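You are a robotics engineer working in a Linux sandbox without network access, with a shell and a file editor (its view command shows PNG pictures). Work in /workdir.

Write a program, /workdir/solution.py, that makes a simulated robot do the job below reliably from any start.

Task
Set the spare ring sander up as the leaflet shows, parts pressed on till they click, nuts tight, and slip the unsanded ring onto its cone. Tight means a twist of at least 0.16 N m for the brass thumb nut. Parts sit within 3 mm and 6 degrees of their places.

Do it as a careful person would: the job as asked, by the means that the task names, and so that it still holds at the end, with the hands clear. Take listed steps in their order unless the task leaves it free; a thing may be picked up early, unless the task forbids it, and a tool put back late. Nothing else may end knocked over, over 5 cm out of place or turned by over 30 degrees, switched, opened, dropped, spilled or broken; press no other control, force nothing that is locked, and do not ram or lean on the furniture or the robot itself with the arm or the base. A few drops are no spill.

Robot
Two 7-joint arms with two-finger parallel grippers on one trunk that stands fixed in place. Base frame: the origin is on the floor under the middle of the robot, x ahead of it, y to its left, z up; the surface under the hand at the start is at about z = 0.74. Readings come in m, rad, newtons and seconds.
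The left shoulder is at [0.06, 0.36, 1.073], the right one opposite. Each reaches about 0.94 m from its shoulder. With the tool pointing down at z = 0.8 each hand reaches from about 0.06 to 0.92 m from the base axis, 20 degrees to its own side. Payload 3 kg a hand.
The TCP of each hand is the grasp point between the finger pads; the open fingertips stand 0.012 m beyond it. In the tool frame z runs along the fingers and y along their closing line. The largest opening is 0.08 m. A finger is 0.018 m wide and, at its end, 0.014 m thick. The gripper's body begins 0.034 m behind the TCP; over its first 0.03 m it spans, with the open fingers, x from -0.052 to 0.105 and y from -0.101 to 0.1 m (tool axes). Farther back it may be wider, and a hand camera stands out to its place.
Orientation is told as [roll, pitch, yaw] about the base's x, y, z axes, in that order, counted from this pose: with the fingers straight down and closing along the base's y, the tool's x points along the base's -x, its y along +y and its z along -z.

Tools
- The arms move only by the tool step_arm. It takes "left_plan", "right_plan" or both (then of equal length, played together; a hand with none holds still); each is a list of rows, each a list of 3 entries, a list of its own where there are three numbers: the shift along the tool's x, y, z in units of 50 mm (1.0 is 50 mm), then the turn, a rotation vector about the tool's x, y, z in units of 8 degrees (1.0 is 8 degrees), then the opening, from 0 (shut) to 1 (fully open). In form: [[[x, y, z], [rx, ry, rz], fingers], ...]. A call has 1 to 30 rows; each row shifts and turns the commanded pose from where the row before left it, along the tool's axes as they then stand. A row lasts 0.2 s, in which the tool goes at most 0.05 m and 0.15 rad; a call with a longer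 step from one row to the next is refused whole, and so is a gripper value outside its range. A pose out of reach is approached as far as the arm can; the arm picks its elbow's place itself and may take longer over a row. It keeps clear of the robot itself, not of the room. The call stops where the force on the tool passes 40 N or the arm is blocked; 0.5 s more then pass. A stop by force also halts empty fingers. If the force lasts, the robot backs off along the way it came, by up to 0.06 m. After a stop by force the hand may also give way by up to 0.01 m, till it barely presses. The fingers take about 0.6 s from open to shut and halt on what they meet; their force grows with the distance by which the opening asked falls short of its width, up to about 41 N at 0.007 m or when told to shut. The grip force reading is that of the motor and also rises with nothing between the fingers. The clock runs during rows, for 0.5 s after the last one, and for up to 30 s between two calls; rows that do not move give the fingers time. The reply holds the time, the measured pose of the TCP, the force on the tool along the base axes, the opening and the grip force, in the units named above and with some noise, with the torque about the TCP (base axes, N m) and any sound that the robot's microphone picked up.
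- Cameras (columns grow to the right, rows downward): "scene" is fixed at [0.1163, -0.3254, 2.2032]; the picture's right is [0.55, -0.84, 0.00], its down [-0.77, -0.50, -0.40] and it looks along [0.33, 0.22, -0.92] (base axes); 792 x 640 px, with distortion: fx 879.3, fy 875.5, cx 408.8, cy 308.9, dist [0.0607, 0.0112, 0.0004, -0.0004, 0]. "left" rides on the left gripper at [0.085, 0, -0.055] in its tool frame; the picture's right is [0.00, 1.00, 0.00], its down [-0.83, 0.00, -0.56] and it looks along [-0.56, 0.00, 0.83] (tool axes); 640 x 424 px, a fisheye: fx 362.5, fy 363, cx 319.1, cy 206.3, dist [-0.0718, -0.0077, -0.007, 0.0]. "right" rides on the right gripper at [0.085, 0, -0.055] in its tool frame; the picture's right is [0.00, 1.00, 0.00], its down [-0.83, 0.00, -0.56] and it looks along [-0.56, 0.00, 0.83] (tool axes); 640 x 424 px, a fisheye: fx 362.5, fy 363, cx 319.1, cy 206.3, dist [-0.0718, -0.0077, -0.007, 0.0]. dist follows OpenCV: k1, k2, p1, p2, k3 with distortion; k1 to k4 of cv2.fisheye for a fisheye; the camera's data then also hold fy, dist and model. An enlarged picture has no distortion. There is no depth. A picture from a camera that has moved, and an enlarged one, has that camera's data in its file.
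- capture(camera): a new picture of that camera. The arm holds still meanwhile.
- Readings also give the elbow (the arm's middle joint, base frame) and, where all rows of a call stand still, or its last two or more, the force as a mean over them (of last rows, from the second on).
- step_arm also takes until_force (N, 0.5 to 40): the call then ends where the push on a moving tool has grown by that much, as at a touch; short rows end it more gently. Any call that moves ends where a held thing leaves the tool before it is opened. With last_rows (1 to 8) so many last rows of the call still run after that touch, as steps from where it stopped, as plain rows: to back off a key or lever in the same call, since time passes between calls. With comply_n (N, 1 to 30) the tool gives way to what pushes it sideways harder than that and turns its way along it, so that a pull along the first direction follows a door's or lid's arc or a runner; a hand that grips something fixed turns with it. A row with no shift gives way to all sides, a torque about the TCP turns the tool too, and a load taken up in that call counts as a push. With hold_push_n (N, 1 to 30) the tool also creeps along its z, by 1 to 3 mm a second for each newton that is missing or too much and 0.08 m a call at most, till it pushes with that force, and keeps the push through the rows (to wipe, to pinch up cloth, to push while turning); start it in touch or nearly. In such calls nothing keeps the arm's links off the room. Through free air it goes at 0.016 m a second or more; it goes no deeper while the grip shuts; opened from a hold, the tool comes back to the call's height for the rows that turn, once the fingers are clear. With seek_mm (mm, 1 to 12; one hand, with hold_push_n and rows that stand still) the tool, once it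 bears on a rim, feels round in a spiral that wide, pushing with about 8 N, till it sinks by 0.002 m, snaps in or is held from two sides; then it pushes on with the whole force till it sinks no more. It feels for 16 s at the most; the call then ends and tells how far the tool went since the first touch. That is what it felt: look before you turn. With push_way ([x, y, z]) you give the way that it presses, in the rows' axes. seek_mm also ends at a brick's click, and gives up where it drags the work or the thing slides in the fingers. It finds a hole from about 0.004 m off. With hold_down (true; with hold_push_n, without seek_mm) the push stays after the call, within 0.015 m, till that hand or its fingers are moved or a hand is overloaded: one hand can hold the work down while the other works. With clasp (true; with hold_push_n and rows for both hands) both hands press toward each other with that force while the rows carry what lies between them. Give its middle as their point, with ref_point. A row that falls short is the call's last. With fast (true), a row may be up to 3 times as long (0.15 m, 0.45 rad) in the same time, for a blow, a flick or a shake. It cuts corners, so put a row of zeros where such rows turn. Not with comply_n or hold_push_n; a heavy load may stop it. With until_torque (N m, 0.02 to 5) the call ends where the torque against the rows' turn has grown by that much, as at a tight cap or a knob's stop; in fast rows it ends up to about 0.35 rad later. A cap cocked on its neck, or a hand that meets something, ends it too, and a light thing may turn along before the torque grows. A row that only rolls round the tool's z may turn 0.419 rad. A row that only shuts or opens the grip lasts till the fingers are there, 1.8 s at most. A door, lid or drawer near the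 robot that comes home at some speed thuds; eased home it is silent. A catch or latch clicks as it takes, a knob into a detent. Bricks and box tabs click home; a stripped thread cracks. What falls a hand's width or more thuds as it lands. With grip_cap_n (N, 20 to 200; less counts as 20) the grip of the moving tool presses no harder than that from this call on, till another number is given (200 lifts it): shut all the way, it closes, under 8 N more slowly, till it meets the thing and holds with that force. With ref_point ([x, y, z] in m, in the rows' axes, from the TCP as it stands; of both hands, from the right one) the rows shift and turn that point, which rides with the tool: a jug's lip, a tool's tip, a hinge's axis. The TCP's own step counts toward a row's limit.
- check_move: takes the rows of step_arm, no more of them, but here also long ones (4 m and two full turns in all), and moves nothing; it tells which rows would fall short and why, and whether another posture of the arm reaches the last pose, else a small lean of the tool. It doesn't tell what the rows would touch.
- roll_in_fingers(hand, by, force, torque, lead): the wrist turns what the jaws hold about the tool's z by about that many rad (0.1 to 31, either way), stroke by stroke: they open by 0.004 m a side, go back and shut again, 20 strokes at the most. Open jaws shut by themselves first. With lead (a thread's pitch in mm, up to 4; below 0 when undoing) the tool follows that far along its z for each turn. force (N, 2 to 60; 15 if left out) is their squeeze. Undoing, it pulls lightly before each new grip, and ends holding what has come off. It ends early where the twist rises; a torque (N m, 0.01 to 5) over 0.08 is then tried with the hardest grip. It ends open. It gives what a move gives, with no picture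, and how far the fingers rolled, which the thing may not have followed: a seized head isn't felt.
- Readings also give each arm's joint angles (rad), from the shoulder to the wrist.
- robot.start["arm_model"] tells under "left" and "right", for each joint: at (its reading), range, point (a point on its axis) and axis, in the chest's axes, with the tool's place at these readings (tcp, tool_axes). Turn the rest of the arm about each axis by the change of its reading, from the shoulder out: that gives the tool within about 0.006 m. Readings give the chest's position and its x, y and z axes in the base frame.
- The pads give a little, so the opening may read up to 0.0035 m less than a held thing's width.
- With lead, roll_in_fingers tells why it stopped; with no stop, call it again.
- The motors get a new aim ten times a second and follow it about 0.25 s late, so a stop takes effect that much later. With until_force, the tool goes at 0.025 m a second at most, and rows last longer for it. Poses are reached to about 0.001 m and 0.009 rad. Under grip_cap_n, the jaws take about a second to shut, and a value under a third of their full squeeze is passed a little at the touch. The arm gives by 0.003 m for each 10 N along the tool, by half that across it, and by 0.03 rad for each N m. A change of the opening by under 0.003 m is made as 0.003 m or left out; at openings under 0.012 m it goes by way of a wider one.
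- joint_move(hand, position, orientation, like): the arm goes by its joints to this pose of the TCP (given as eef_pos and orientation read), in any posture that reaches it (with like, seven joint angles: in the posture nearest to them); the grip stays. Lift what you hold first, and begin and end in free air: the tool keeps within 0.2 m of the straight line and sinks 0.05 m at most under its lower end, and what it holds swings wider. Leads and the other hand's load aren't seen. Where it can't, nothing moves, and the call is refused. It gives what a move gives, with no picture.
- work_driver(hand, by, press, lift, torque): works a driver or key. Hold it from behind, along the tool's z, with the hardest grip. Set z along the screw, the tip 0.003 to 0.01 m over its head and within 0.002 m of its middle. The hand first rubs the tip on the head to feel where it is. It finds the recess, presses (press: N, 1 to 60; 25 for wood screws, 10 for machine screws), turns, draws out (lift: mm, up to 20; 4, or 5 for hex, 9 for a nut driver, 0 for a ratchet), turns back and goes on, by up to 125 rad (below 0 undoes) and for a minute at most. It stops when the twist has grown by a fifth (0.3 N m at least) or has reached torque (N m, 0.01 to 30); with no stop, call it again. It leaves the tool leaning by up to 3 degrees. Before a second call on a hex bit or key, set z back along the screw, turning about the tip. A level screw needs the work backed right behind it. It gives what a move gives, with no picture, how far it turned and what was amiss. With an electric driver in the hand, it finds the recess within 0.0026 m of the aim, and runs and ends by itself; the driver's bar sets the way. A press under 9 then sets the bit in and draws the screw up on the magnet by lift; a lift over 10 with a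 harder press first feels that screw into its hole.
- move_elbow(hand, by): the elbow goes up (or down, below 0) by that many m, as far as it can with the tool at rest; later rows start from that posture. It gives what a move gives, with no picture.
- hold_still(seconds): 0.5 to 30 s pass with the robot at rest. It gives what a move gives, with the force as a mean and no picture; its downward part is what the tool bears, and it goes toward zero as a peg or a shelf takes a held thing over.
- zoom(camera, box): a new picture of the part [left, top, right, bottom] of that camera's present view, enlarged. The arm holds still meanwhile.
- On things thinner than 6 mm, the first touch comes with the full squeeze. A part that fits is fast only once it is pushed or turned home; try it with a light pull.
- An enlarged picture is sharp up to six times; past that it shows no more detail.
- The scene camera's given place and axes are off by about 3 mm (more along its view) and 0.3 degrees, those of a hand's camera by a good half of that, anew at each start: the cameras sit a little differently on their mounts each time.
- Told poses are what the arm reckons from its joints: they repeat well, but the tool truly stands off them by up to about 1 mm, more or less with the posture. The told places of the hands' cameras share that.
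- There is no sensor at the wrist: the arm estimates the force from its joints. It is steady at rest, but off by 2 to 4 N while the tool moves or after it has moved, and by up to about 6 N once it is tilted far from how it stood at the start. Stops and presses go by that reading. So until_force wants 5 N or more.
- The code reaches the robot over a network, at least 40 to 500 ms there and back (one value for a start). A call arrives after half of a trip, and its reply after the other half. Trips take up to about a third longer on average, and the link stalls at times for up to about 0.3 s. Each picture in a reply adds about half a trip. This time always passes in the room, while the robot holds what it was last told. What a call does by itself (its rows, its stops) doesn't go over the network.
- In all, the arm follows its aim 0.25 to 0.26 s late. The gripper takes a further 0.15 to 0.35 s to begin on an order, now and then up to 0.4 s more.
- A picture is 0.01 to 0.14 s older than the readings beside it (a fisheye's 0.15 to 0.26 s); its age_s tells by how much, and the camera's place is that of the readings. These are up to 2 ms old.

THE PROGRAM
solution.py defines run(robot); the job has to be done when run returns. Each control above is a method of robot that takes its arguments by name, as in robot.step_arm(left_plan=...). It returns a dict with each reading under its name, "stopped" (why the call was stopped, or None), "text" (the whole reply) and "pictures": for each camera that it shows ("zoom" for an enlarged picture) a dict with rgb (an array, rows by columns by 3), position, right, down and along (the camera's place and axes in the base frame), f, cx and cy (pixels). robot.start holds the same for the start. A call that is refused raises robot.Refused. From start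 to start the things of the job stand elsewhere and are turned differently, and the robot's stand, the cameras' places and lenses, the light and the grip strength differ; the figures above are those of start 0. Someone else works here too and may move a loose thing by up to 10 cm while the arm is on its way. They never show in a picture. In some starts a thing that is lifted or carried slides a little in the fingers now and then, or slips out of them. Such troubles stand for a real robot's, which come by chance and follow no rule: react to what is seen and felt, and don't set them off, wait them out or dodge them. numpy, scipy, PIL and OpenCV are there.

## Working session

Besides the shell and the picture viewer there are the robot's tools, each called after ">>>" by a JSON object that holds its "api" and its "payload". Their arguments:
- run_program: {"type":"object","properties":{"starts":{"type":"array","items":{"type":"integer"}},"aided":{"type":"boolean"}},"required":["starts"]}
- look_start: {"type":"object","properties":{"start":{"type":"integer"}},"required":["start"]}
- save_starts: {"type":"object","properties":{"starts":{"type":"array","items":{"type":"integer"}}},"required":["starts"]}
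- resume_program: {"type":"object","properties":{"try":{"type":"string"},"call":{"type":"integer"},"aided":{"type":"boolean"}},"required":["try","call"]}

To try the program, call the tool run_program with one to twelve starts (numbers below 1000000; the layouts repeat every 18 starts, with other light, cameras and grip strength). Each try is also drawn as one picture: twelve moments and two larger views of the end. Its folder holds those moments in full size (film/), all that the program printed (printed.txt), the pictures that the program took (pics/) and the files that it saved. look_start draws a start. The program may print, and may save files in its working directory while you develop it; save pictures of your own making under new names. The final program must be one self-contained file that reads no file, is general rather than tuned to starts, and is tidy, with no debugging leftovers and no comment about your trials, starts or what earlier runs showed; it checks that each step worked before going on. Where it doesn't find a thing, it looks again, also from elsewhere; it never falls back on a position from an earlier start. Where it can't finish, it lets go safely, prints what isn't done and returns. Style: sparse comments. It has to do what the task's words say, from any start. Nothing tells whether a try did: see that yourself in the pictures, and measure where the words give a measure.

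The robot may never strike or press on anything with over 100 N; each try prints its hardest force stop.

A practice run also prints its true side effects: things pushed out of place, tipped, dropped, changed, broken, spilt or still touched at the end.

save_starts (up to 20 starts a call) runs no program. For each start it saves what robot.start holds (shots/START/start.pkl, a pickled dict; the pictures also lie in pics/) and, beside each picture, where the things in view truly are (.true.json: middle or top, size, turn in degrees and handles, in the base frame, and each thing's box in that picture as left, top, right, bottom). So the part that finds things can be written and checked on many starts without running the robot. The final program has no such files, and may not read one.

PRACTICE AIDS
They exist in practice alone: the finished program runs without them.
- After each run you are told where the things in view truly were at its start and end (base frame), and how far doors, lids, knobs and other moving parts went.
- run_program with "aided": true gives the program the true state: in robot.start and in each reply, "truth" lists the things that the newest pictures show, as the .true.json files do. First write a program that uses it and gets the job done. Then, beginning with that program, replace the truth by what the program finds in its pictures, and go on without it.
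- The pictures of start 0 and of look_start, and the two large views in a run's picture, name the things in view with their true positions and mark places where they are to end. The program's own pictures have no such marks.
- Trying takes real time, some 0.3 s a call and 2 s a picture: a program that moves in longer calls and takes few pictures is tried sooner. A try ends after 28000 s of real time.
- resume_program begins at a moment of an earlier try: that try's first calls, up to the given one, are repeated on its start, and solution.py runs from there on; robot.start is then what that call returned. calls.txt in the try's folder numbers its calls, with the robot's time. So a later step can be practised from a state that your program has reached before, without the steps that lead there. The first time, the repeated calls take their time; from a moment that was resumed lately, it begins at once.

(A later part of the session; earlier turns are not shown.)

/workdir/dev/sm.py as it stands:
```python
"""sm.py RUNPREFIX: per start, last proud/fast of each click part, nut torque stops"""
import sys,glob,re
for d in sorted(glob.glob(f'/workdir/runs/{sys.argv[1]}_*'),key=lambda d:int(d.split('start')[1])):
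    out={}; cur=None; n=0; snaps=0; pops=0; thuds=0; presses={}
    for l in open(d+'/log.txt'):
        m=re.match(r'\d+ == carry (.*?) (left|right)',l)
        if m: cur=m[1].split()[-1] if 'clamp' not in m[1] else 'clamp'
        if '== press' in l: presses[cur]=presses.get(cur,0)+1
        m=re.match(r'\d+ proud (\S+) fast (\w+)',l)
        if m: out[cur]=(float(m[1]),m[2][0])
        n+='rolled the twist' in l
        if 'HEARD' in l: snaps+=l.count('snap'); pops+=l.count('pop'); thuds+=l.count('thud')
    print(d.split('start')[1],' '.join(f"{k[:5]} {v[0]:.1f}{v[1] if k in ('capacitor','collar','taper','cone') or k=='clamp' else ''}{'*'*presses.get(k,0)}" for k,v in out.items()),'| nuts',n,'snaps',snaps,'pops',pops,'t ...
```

```bash
cd /workdir; python dev/sm.py 038; ls runs/038_start104 | head -30; cut -c1-220 runs/038_start104/printed.txt | head -80
```

```text
102 capac -1.7T cover -0.4 nut -5.6 flang -0.0 drum 0.1 wheel 0.5 colla -0.0T pan 0.5 taper 1.6T cone 0.8T* clamp 0.7T ring -0.3 | nuts 2 snaps 5 pops 0 thuds 0
103 capac -0.1T cover -0.0 nut -7.6 flang -0.0 drum 0.1 wheel 0.3 colla 0.1T pan -0.1 taper 1.4T cone 0.0T* clamp 0.2T ring -0.6 | nuts 2 snaps 5 pops 0 thuds 0
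104 capac 0.1T | nuts 0 snaps 1 pops 0 thuds 0
105 capac -2.3T* cover -0.1 nut -6.9 flang 0.1 drum 0.5 wheel 0.5 colla -0.2T pan -0.6 taper 2.0T cone 0.1T* clamp 1.1T ring 0.2 | nuts 2 snaps 5 pops 0 thuds 0
106 capac -0.1T cover 1.6 nut -7.8 flang 0.1 drum 0.3 wheel 0.1 colla -0.2T pan -1.2 taper 1.5T cone 0.2T* clamp 1.1T* ring 0.0 | nuts 2 snaps 5 pops 0 thuds 1
107 capac -1.7T cover 0.7 nut -8.2 flang 0.2 drum 0.2 wheel 0.1 colla -0.2T pan -1.0 taper 1.2T cone 0.2T* clamp 0.9T* ring -0.3 | nuts 2 snaps 5 pops 0 thuds 0
108 capac -2.2T cover -0.2 nut -6.8 flang 0.5 drum 0.6 wheel 0.7 colla 0.1T pan -0.9 taper 1.3T cone 0.1T* clamp 0.9T ring -0.1 | nuts 2 snaps 5 pops 0 thuds 0
109 capac -0.7T cover 0.5 nut -7.7 flang 0.1 drum 0.5 wheel 0.3 colla -0.1T* pan -0.0 taper 1.4T cone 0.7T* clamp 0.9T ring 0.2 | nuts 2 snaps 5 pops 0 thuds 0
110 capac 0.8T cover 0.8 nut -8.2 flang 0.0 drum 0.3 wheel 0.6 colla -0.3T pan -0.1 taper 1.6T cone 1.1T* clamp 1.0T* ring -0.6 | nuts 2 snaps 5 pops 0 thuds 0
111 capac -0.3T cover 2.1 nut -6.8 flang 1.3 drum 0.7 wheel 1.0 colla 0.6T pan -0.8 taper 1.4T cone 1.2T* clamp 1.1T ring 0.3 | nuts 2 snaps 5 pops 0 thuds 0
112 capac -1.4T cover 1.1 nut -7.8 flang 0.4 drum 0.5 wheel 0.7 colla -0.1T pan 0.6 taper 1.3T cone -0.4T* clamp 0.4T ring -0.1 | nuts 2 snaps 5 pops 0 thuds 0
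113 capac -2.2T cover -0.6 nut -6.8 flang 0.3 drum 1.2 wheel 0.3 colla 0.1T pan -0.1 taper 2.6T** cone 0.4T* clamp 0.4T ring 0.3 | nuts 2 snaps 5 pops 0 thuds 5
calls.log
calls.txt
film
film.png
fits.jsonl
log.txt
pics
printed.txt
solution.py
state172.pkl
state459.pkl
capacitor: it slipped out of the fingers
capacitor cover: there is no free way for the hand
capacitor cover: there is no free way for the hand
capacitor cover: there is no free way for the hand
capacitor cover: there is no free way for the hand
capacitor cover: there is no free way for the hand
capacitor cover: there is no free way for the hand
capacitor cover: there is no place to lay it down
capacitor cover: there is no place to lay it down
capacitor cover: there is no place to lay it down
capacitor cover: there is no place to lay it down
capacitor cover: there is no place to lay it down
capacitor cover: there is no place to lay it down
capacitor cover: there is no place to lay it down
capacitor cover: there is no place to lay it down
capacitor cover: there is no place to lay it down
capacitor cover: there is no place to lay it down
capacitor cover: there is no place to lay it down
capacitor cover: there is no place to lay it down
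capacitor cover: there is no place to lay it down
capacitor cover: there is no place to lay it down
capacitor cover: there is no place to lay it down
capacitor cover: there is no place to lay it down
capacitor cover: there is no place to lay it down
capacitor cover: there is no place to lay it down
capacitor cover: there is no free way for the hand
capacitor cover: there is no free way for the hand
capacitor cover: there is no free way for the hand
capacitor cover: there is no free way for the hand
capacitor cover: there is no free way for the hand
Stopped: the capacitor cover could not be fitted
Not done: capacitor cover, thumb nut, thumb nut, flange, emery drum, felt wheel, flange, locking collar, dust pan, steel taper, sandpaper cone, clamp ring, unsanded ring
```

View /workdir/runs/038_start104/film.png

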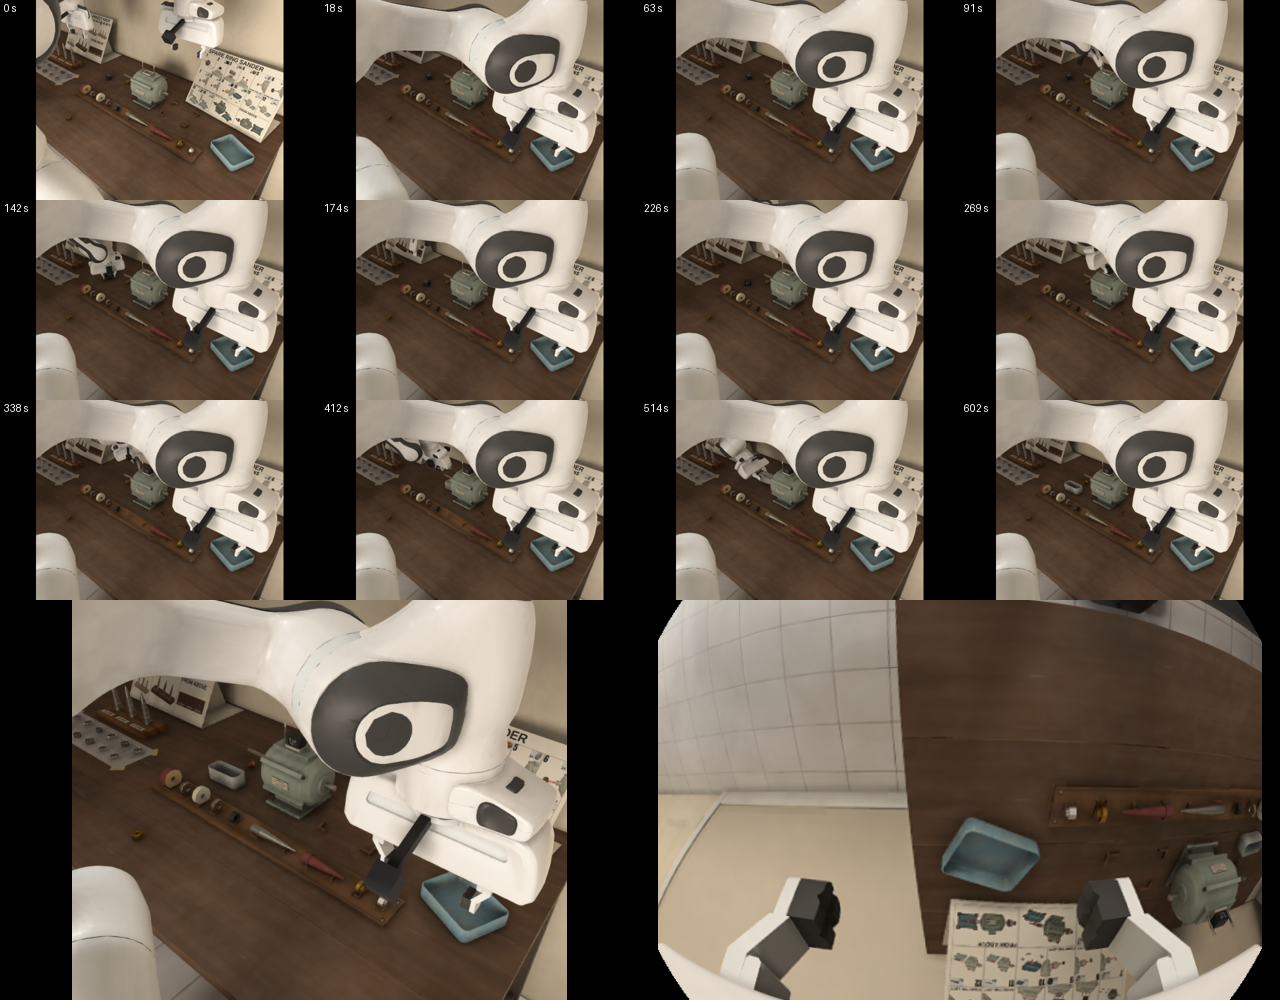

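```bash
cd /workdir; cut -c1-230 runs/038_start104/log.txt | head -120
```

```text
10 eye left [0.20 -1.10 -3.00 1.10 -2.20 1.40] 0.98
27 eye right [0.40 0.00 2.20 -0.20 -2.20 0.40] 0.98
27 fit MOTOR [11 13 24] share 0.66 moved [-13.1 -1.08 -0.29] [0.00 0.00 0.02 -0.00 0.00 -0.00] at [736.9 -1.08 739.7] 0.02
27 fit MOTOR [11 13 24] share 0.66 moved [0.04 -0.02 -0.16] [0.00 0.00 -0.00 -0.00 0.00 -0.00] at [737.0 -1.11 739.5] 0.01
27 fit LEAFLET_RIM [11 13 24] share 0.58 moved [-0.11 -0.92 0.00] [0.00 0.00 -1.21 0.00 -0.00 -0.00] at [806.9 -488.4 739.5] -7.21
27 fit LEAFLET_RIM [11 13 24] share 0.63 moved [2.88 17.4 0.00] [0.00 0.00 -0.91 -0.00 -0.00 0.00] at [813.5 -435.3 739.5] -6.91
27 fit LEAFLET_RIM [11 13 24] share 0.63 moved [-0.73 -17.3 0.00] [0.00 0.00 -0.91 -0.00 -0.00 0.00] at [813.6 -435.2 739.5] -6.91
27 fit LEAFLET_RIM [11 13 24] share 0.71 moved [4.14 19.2 0.00] [0.00 0.00 -1.02 0.00 0.00 -0.00] at [822.1 -363.9 739.5] -7.02
27 fit LEAFLET_RIM [11 13 24] share 0.71 moved [0.51 -15.6 0.00] [0.00 0.00 -1.02 0.00 0.00 -0.00] at [822.1 -363.9 739.5] -7.02
27 fit LEAFLET_RIM [11 13 24] share 0.57 moved [4.50 12.8 0.00] [0.00 0.00 -0.85 0.00 0.00 -0.00] at [829.8 -300.7 739.5] -6.85
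27 fit LEAFLET_RIM [11 13 24] share 0.56 moved [0.88 -21.9 0.00] [0.00 0.00 -0.87 -0.00 0.00 0.00] at [829.8 -300.6 739.5] -6.87
27 fit LEAFLET_RIM [11 13 24] share 0.70 moved [0.03 0.05 0.00] [0.00 0.00 -0.01 0.00 0.00 -0.00] at [822.1 -363.9 739.5] -7.03
27 fit LEAFLET_RIM [11 13 24] share 0.71 moved [0.00 -0.01 0.00] [0.00 0.00 -0.01 0.00 0.00 -0.00] at [822.1 -363.9 739.5] -7.03
27 fit LEAFLET_RIM [11 13 24] share 0.63 moved [-0.01 0.02 0.00] [0.00 0.00 -0.01 -0.00 -0.00 0.00] at [813.6 -435.2 739.5] -6.92
44 fit TOP [26 28] share 0.66 moved [-0.17 -0.02 0.01] [0.00 0.00 0.01 0.00 0.01 0.00] at [736.8 -1.12 739.6] 0.03
44 == find dust pan
52 fit dust pan [30 32] share 0.96 moved [-1.10 1.28 -0.89] [-0.41 -0.14 -0.43 0.00 0.00 -0.00] at [658.4 -505.8 756.7] 154.6
52 fit dust pan [30 32] share 0.96 moved [2.64 1.28 -0.89] [-0.40 -0.15 -5.43 0.00 0.00 -0.00] at [658.4 -505.8 756.7] 154.6
52 fit dust pan [30 32] share 0.96 moved [-1.10 1.29 -0.89] [-0.43 -0.11 9.56 0.00 0.00 -0.00] at [658.4 -505.8 756.7] 154.6
52 fit dust pan [30 32] share 0.96 moved [-8.60 5.03 -0.90] [-0.44 -0.09 14.6 0.00 0.00 -0.00] at [658.4 -505.8 756.7] 154.6
52 fit dust pan [30 32] share 0.51 moved [1.20 1.80 -0.16] [0.33 -0.19 -0.34 0.00 0.00 0.00] at [638.2 -512.8 757.4] 64.7
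52 fit dust pan [30 32] share 0.88 moved [-7.52 9.25 -2.89] [0.35 -0.04 -15.3 -0.00 -0.00 0.00] at [659.5 -505.4 754.7] 154.7
52 fit dust pan [30 32] share 0.96 moved [0.00 0.00 -0.01] [-0.01 -0.01 -0.01 0.00 0.00 -0.00] at [658.4 -505.8 756.7] 154.6
52 fit dust pan [30 32] share 0.96 moved [0.00 0.00 -0.00] [-0.01 -0.01 -0.01 0.00 0.00 -0.00] at [658.4 -505.8 756.7] 154.6
52 fit dust pan [30 32] share 0.96 moved [0.00 0.00 -0.00] [-0.00 -0.01 -0.00 0.00 0.00 -0.00] at [658.4 -505.8 756.7] 154.6
52 fit dust pan [30 32] share 0.96 moved [0.00 0.00 -0.00] [-0.00 -0.00 -0.00 0.00 0.00 -0.00] at [658.4 -505.8 756.7] 154.6
52 fit dust pan [30 32] share 0.96 moved [-0.00 -0.00 0.01] [0.00 -0.00 0.01 0.00 0.00 -0.00] at [658.4 -505.8 756.7] 154.6
52 fit dust pan [30 32] share 0.96 moved [0.00 0.00 -0.00] [0.01 0.00 0.00 0.00 0.00 -0.00] at [658.4 -505.8 756.7] 154.6
52 fit dust pan [30 32] share 0.87 moved [-0.04 -0.04 -0.49] [0.00 0.00 0.05 -0.00 -0.00 -0.00] at [658.4 -505.9 757.1] 154.6
52 fit dust pan [30 32] share 0.87 moved [-0.04 -0.04 -0.49] [0.00 0.00 0.05 -0.00 -0.00 -0.00] at [658.4 -505.9 757.1] 154.6
52 fit dust pan [30 32] share 0.87 moved [-0.04 -0.04 -0.49] [0.00 0.00 0.05 -0.00 -0.00 -0.00] at [658.4 -505.9 757.1] 154.6
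52 fit dust pan [30] share 0.97 moved [-0.06 0.00 0.00] [-0.09 -0.12 -0.00 0.00 -0.00 0.00] at [658.3 -505.9 757.1] 154.6
52 fit dust pan [32] share 0.97 moved [0.12 0.04 -0.64] [-0.29 0.00 -0.05 0.00 -0.00 -0.00] at [658.5 -505.8 756.4] 154.6
52 identify [655.8 -507.1 764.7] share 0.97 [658.4 -505.9 757.1] up [-0.00 0.00 1.00]
52 == find capacitor
71 fit capacitor [36 38] share 0.85 moved [0.54 0.04 -0.38] [-0.33 0.28 2.06 -0.00 -0.00 -0.00] at [751.6 341.2 752.2] 112.0
71 fit capacitor [36 38] share 0.85 moved [1.93 0.04 -0.38] [-0.34 0.26 -7.91 -0.00 -0.00 -0.00] at [751.6 341.2 752.2] -21.6
71 fit capacitor [36 38] share 0.47 moved [0.40 -1.51 -2.80] [3.01 -2.29 1.95 -0.00 0.00 0.00] at [748.7 335.5 756.8] 45.2
71 fit capacitor [36 38] share 0.60 moved [5.93 0.75 -5.62] [3.52 -3.14 -7.25 0.00 -0.00 -0.00] at [755.6 341.9 749.9] 6.21
71 fit capacitor [36 38] share 0.48 moved [-0.65 -0.24 -0.15] [-0.33 -0.22 1.90 0.00 -0.00 -0.00] at [746.2 339.5 752.4] 47.8
71 fit capacitor [36 38] share 0.45 moved [1.80 -1.22 1.58] [0.19 5.35 -4.33 0.00 0.00 0.00] at [748.7 334.3 761.1] -84.9
71 fit capacitor [36 38] share 0.85 moved [1.94 -1.36 -0.38] [-0.31 0.30 12.1 -0.00 -0.00 -0.00] at [751.6 341.2 752.2] -21.6
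71 fit capacitor [36 38] share 0.43 moved [-0.12 2.26 -4.55] [8.21 0.81 -3.69 0.01 -0.00 -0.01] at [748.2 339.2 755.0] 123.0
71 fit capacitor [36 38] share 0.61 moved [1.82 -1.30 -6.48] [-0.05 -0.22 2.09 0.00 -0.00 -0.00] at [754.3 339.9 749.1] -0.36
71 fit capacitor [36 38] share 0.45 moved [-0.60 0.66 -0.70] [0.29 2.08 1.66 -0.00 -0.00 -0.00] at [747.7 339.0 758.8] 111.9
71 fit capacitor [36 38] share 0.50 moved [3.33 -2.03 -7.89] [-0.31 -8.15 9.90 0.00 -0.01 -0.00] at [755.8 340.6 747.7] -30.0
71 fit capacitor [36 38] share 0.50 moved [1.99 1.72 -5.91] [3.81 -4.00 2.07 0.00 0.00 -0.00] at [746.1 338.7 749.6] -117.8
71 fit capacitor [36 38] share 0.85 moved [-0.00 -0.00 0.01] [0.00 -0.01 -0.00 -0.00 -0.00 -0.00] at [751.6 341.2 752.2] 112.0
71 fit capacitor [36 38] share 0.85 moved [-0.00 -0.00 0.01] [0.01 -0.02 -0.01 -0.00 -0.00 -0.00] at [751.6 341.2 752.2] 112.0
71 fit capacitor [36 38] share 0.85 moved [0.00 -0.00 0.00] [-0.01 -0.01 -0.03 -0.00 -0.00 -0.00] at [751.6 341.2 752.2] -21.6
71 fit capacitor [36 38] share 0.85 moved [0.00 0.00 -0.00] [0.00 0.00 -0.00 -0.00 -0.00 -0.00] at [751.6 341.2 752.2] -21.6
71 fit capacitor [36 38] share 0.85 moved [-0.00 -0.00 0.01] [0.01 0.01 0.01 -0.00 -0.00 -0.00] at [751.6 341.2 752.2] -21.6
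71 fit capacitor [36 38] share 0.85 moved [-0.00 0.00 -0.00] [0.00 -0.00 0.00 -0.00 -0.00 -0.00] at [751.6 341.2 752.2] -21.6
71 fit capacitor [36 38] share 0.84 moved [0.00 -0.01 -0.37] [0.00 0.00 0.02 -0.00 0.00 -0.00] at [751.6 341.2 752.2] -21.9
71 fit capacitor [36 38] share 0.84 moved [0.00 -0.01 -0.37] [0.00 0.00 0.02 -0.00 0.00 -0.00] at [751.6 341.2 752.2] -21.9
71 fit capacitor [36 38] share 0.84 moved [0.00 -0.01 -0.37] [0.00 0.00 0.02 -0.00 0.00 -0.00] at [751.6 341.2 752.2] -21.9
71 fit capacitor [36] share 0.76 moved [0.02 -0.01 0.07] [-0.04 0.40 -0.13 0.00 -0.00 0.00] at [751.7 341.2 752.3] -21.9
71 fit capacitor [38] share 0.92 moved [0.12 0.06 -0.15] [-0.28 -0.21 -0.13 -0.00 -0.00 -0.00] at [751.8 341.3 752.0] -21.8
71 identify [748.8 338.9 761.9] share 0.84 [751.6 341.2 752.2] up [1.00 -0.00 0.00]
71 == find capacitor cover
91 fit capacitor cover [40 42] share 0.45 moved [-0.56 -0.45 -1.23] [-1.14 2.99 -1.83 0.01 0.00 0.00] at [903.9 148.8 759.3] -4.91
91 fit capacitor cover [40 42] share 0.44 moved [-1.85 1.17 -2.99] [-1.37 1.65 3.05 -0.00 0.00 0.00] at [905.3 147.8 757.6] -2.83
91 fit capacitor cover [40 42] share 0.42 moved [-0.92 1.55 -1.29] [0.36 -0.74 3.22 -0.00 -0.00 -0.00] at [903.6 150.8 761.7] 14.5
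91 fit capacitor cover [40 42] share 0.37 moved [-2.08 0.05 -1.48] [0.40 -1.11 -1.86 0.00 0.00 0.00] at [905.1 146.6 761.5] 14.4
91 fit capacitor cover [40 42] share 0.53 moved [-0.65 -1.53 -3.56] [-0.45 1.11 -1.88 0.00 0.00 -0.00] at [903.9 145.1 759.4] 14.4
91 fit capacitor cover [40 42] share 0.84 moved [-0.63 0.68 0.17] [0.39 -1.16 -1.87 0.02 0.00 -0.00] at [906.5 147.3 760.7] 18.1
91 fit capacitor cover [40 42] share 0.56 moved [2.32 -0.37 -2.73] [-4.81 10.5 -11.8 0.00 0.00 0.00] at [904.2 146.2 760.2] 15.3
91 fit capacitor cover [40 42] share 0.84 moved [-3.30 0.68 0.17] [0.28 -1.20 8.12 0.02 0.00 -0.00] at [906.5 147.3 760.7] 18.1
91 fit capacitor cover [40 42] share 0.32 moved [1.56 1.93 -7.24] [-1.08 3.46 7.50 0.00 -0.00 0.00] at [898.0 175.2 786.3] 80.7
91 fit capacitor cover [40 42] share 0.52 moved [4.42 -0.26 -7.99] [-1.92 3.27 -2.24 0.00 0.00 0.00] at [898.2 178.4 785.6] 16.8
91 fit capacitor cover [40 42] share 0.21 moved [-8.18 -1.85 1.93] [-1.13 -4.08 -4.86 -0.00 -0.00 0.00] at [891.0 160.8 795.5] 70.3
91 fit capacitor cover [40 42] share 0.30 moved [-2.65 -3.54 -5.63] [2.04 -5.44 -1.96 -0.00 -0.00 -0.00] at [893.8 175.1 787.9] 85.7
91 fit capacitor cover [40 42] share 0.83 moved [0.00 0.00 -0.00] [0.00 -0.02 -0.00 0.02 0.00 -0.00] at [906.6 147.3 760.7] 18.1
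91 fit capacitor cover [40 42] share 0.84 moved [0.00 -0.00 0.00] [-0.00 -0.01 -0.00 0.02 0.00 -0.00] at [906.5 147.3 760.7] 18.1
91 fit capacitor cover [40 42] share 0.84 moved [0.00 0.00 -0.00] [0.01 -0.01 0.01 0.02 0.00 -0.00] at [906.6 147.3 760.7] 18.1
91 fit capacitor cover [40 42] share 0.84 moved [-0.00 -0.00 0.00] [-0.00 0.01 -0.00 0.02 0.00 -0.00] at [906.5 147.3 760.7] 18.1
91 fit capacitor cover [40 42] share 0.56 moved [-0.01 0.04 0.01] [-0.07 0.09 -0.03 0.00 0.00 0.00] at [904.1 146.3 760.2] 15.3
91 fit capacitor cover [40 42] share 0.56 moved [-0.01 0.04 0.01] [-0.06 0.09 -0.03 0.00 0.00 0.00] at [904.1 146.3 760.2] 15.3
91 fit capacitor cover [40 42] share 0.77 moved [-0.23 -0.04 0.52] [0.00 0.00 0.02 0.01 -0.00 -0.00] at [906.3 147.2 761.1] 18.2
91 fit capacitor cover [40 42] share 0.77 moved [-0.35 0.33 0.53] [0.00 0.00 -0.04 0.01 0.00 -0.01] at [906.2 147.6 761.1] 18.1
91 fit capacitor cover [40 42] share 0.80 moved [-0.23 0.01 0.50] [0.00 0.00 0.01 0.01 -0.00 -0.00] at [906.3 147.3 761.0] 18.1
91 fit capacitor cover [40] share 0.92 moved [0.02 -0.16 0.63] [0.09 -0.19 -0.00 0.01 0.00 0.00] at [906.3 147.1 761.7] 18.1
91 fit capacitor cover [42] share 0.84 moved [-0.14 0.39 0.00] [0.19 -0.23 -0.09 0.01 0.00 -0.00] at [906.2 147.7 761.1] 18.1
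91 identify [907.8 149.9 768.9] share 0.88 [906.3 147.3 761.0] up [0.00 -0.00 1.00]
91 == find thumb nut
110 fit thumb nut [44 46] share 0.91 moved [0.17 0.25 -0.61] [0.21 0.16 -0.05 0.00 0.00 -0.00] at [782.2 213.4 746.9] -0.05
110 fit thumb nut [44 46] share 0.80 moved [0.38 0.33 -1.48] [7.87 1.52 0.93 -0.01 0.00 -0.00] at [782.4 212.6 747.1] 103.6
110 fit thumb nut [44 46] share 0.90 moved [-0.65 0.20 -1.63] [6.26 13.3 0.06 0.00 0.00 -0.00] at [782.2 213.3 746.9] 154.4
110 fit thumb nut [44 46] share 0.73 moved [-0.37 0.27 -1.67] [5.97 12.0 -2.52 -0.01 0.00 -0.00] at [783.4 211.6 747.3] 135.6
110 fit thumb nut [44 46] share 0.59 moved [0.35 0.16 -1.55] [0.02 5.74 -0.45 -0.00 -0.01 -0.00] at [785.0 212.4 747.4] 162.6
110 fit thumb nut [44 46] share 0.49 moved [-1.53 0.06 -0.17] [0.70 2.92 0.16 0.00 0.00 0.00] at [783.9 213.2 748.6] 159.8
110 fit thumb nut [44 46] share 0.53 moved [-1.77 0.91 -0.60] [0.07 3.80 -1.86 0.00 -0.00 -0.00] at [783.7 212.3 748.2] 141.8
110 fit thumb nut [44 46] share 0.61 moved [0.50 0.34 -0.02] [3.02 0.78 0.45 -0.01 -0.00 -0.00] at [782.5 213.4 751.8] -6.01
110 fit thumb nut [44 46] share 0.91 moved [-0.00 0.00 -0.00] [0.03 0.01 -0.04 0.00 0.00 -0.00] at [782.2 213.4 746.9] -0.09
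110 fit thumb nut [44 46] share 0.91 moved [-0.00 0.01 0.00] [0.04 -0.01 -0.03 0.00 0.00 -0.00] at [782.2 213.4 746.9] -0.12
110 fit thumb nut [44 46] share 0.90 moved [-0.04 0.02 0.01] [0.17 0.33 0.03 0.00 0.00 -0.00] at [782.2 213.3 746.9] 154.4
110 fit thumb nut [44 46] share 0.90 moved [-0.00 0.00 -0.00] [0.00 0.01 0.03 0.00 0.00 -0.00] at [782.2 213.3 746.9] 154.4
110 fit thumb nut [44 46] share 0.91 moved [-0.20 0.76 -0.14] [6.80 2.15 -0.10 0.00 0.00 -0.00] at [782.2 213.3 746.9] 103.6
110 fit thumb nut [44 46] share 0.90 moved [-0.01 0.04 0.01] [0.31 0.06 -0.06 0.00 0.00 -0.00] at [782.2 213.4 746.9] 103.6
110 fit thumb nut [44 46] share 0.91 moved [0.01 -0.02 -0.58] [0.00 0.00 -0.02 0.00 0.00 -0.00] at [782.2 213.3 747.0] -0.11
110 fit thumb nut [44 46] share 0.91 moved [0.01 -0.02 -0.58] [0.00 0.00 -0.02 0.00 0.00 -0.00] at [782.2 213.3 747.0] -0.11
110 fit thumb nut [44 46] share 0.91 moved [0.01 -0.02 -0.58] [0.00 0.00 -0.02 0.00 0.00 -0.00] at [782.2 213.3 747.0] -0.11
110 fit thumb nut [44] share 0.91 moved [-0.03 0.06 0.07] [-0.12 -0.05 0.00 0.00 0.00 -0.00] at [782.2 213.4 747.0] -0.11
110 fit thumb nut [46] share 0.92 moved [-0.03 -0.06 0.06] [0.11 -0.07 0.00 0.00 0.00 -0.00] at [782.2 213.3 747.0] -0.11
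110 identify [781.8 212.9 750.7] share 0.91 [782.2 213.3 747.0] up [-0.00 0.00 1.00]
110 == find thumb nut
124 fit thumb nut [48 50] share 0.90 moved [0.34 0.18 0.65] [-0.45 0.09 -0.03 -0.00 0.00 -0.00] at [381.2 191.4 748.2] -0.03
124 fit thumb nut [48 50] share 0.91 moved [0.34 -1.47 -0.35] [-14.5 3.40 0.05 0.00 -0.00 -0.00] at [381.2 191.5 748.2] -102.8
124 fit thumb nut [48 50] share 0.92 moved [-1.30 -0.58 -0.37] [-6.13 13.0 -0.07 -0.00 0.00 -0.00] at [381.3 191.5 748.2] -154.4
124 fit thumb nut [48 50] share 0.73 moved [-0.91 -1.37 -0.97] [-11.4 11.4 -0.40 0.01 0.00 -0.00] at [382.6 192.5 748.0] -137.7
124 fit thumb nut [48 50] share 0.65 moved [-1.01 -0.14 -2.11] [-2.97 11.6 -0.18 0.00 0.00 -0.00] at [383.3 192.0 746.8] -164.4
124 fit thumb nut [48 50] share 0.63 moved [-0.32 0.18 2.77] [-0.18 5.28 -0.84 -0.01 0.00 -0.00] at [381.4 191.4 752.9] -0.43
124 fit thumb nut [48 50] share 0.55 moved [-1.06 -0.17 0.16] [1.64 4.06 2.44 -0.00 0.00 -0.00] at [383.3 191.9 749.0] -158.7
124 fit thumb nut [48 50] share 0.64 moved [0.30 0.22 -0.49] [5.08 -8.71 -0.46 0.00 -0.00 0.00] at [381.2 191.5 754.8] -7.86
124 fit thumb nut [48 50] share 0.91 moved [-0.09 -0.10 0.02] [-0.80 0.64 0.01 0.00 -0.00 -0.00] at [381.2 191.4 748.2] -154.4
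124 fit thumb nut [48 50] share 0.91 moved [-0.09 -0.10 0.02] [-0.80 0.64 0.01 0.00 -0.00 -0.00] at [381.2 191.4 748.2] -154.4
124 fit thumb nut [48 50] share 0.91 moved [0.00 -0.07 0.00] [-0.58 0.00 -0.01 0.00 -0.00 -0.00] at [381.2 191.4 748.2] -102.8
124 fit thumb nut [48 50] share 0.91 moved [0.00 -0.00 0.00] [-0.01 -0.00 -0.02 0.00 -0.00 -0.00] at [381.2 191.4 748.2] -102.9
124 fit thumb nut [48 50] share 0.90 moved [0.00 -0.00 0.00] [-0.02 -0.01 -0.03 -0.00 0.00 -0.00] at [381.2 191.4 748.2] -0.05
124 fit thumb nut [48 50] share 0.90 moved [0.00 -0.00 0.00] [-0.02 -0.01 -0.03 -0.00 0.00 -0.00] at [381.2 191.4 748.2] -0.05
```

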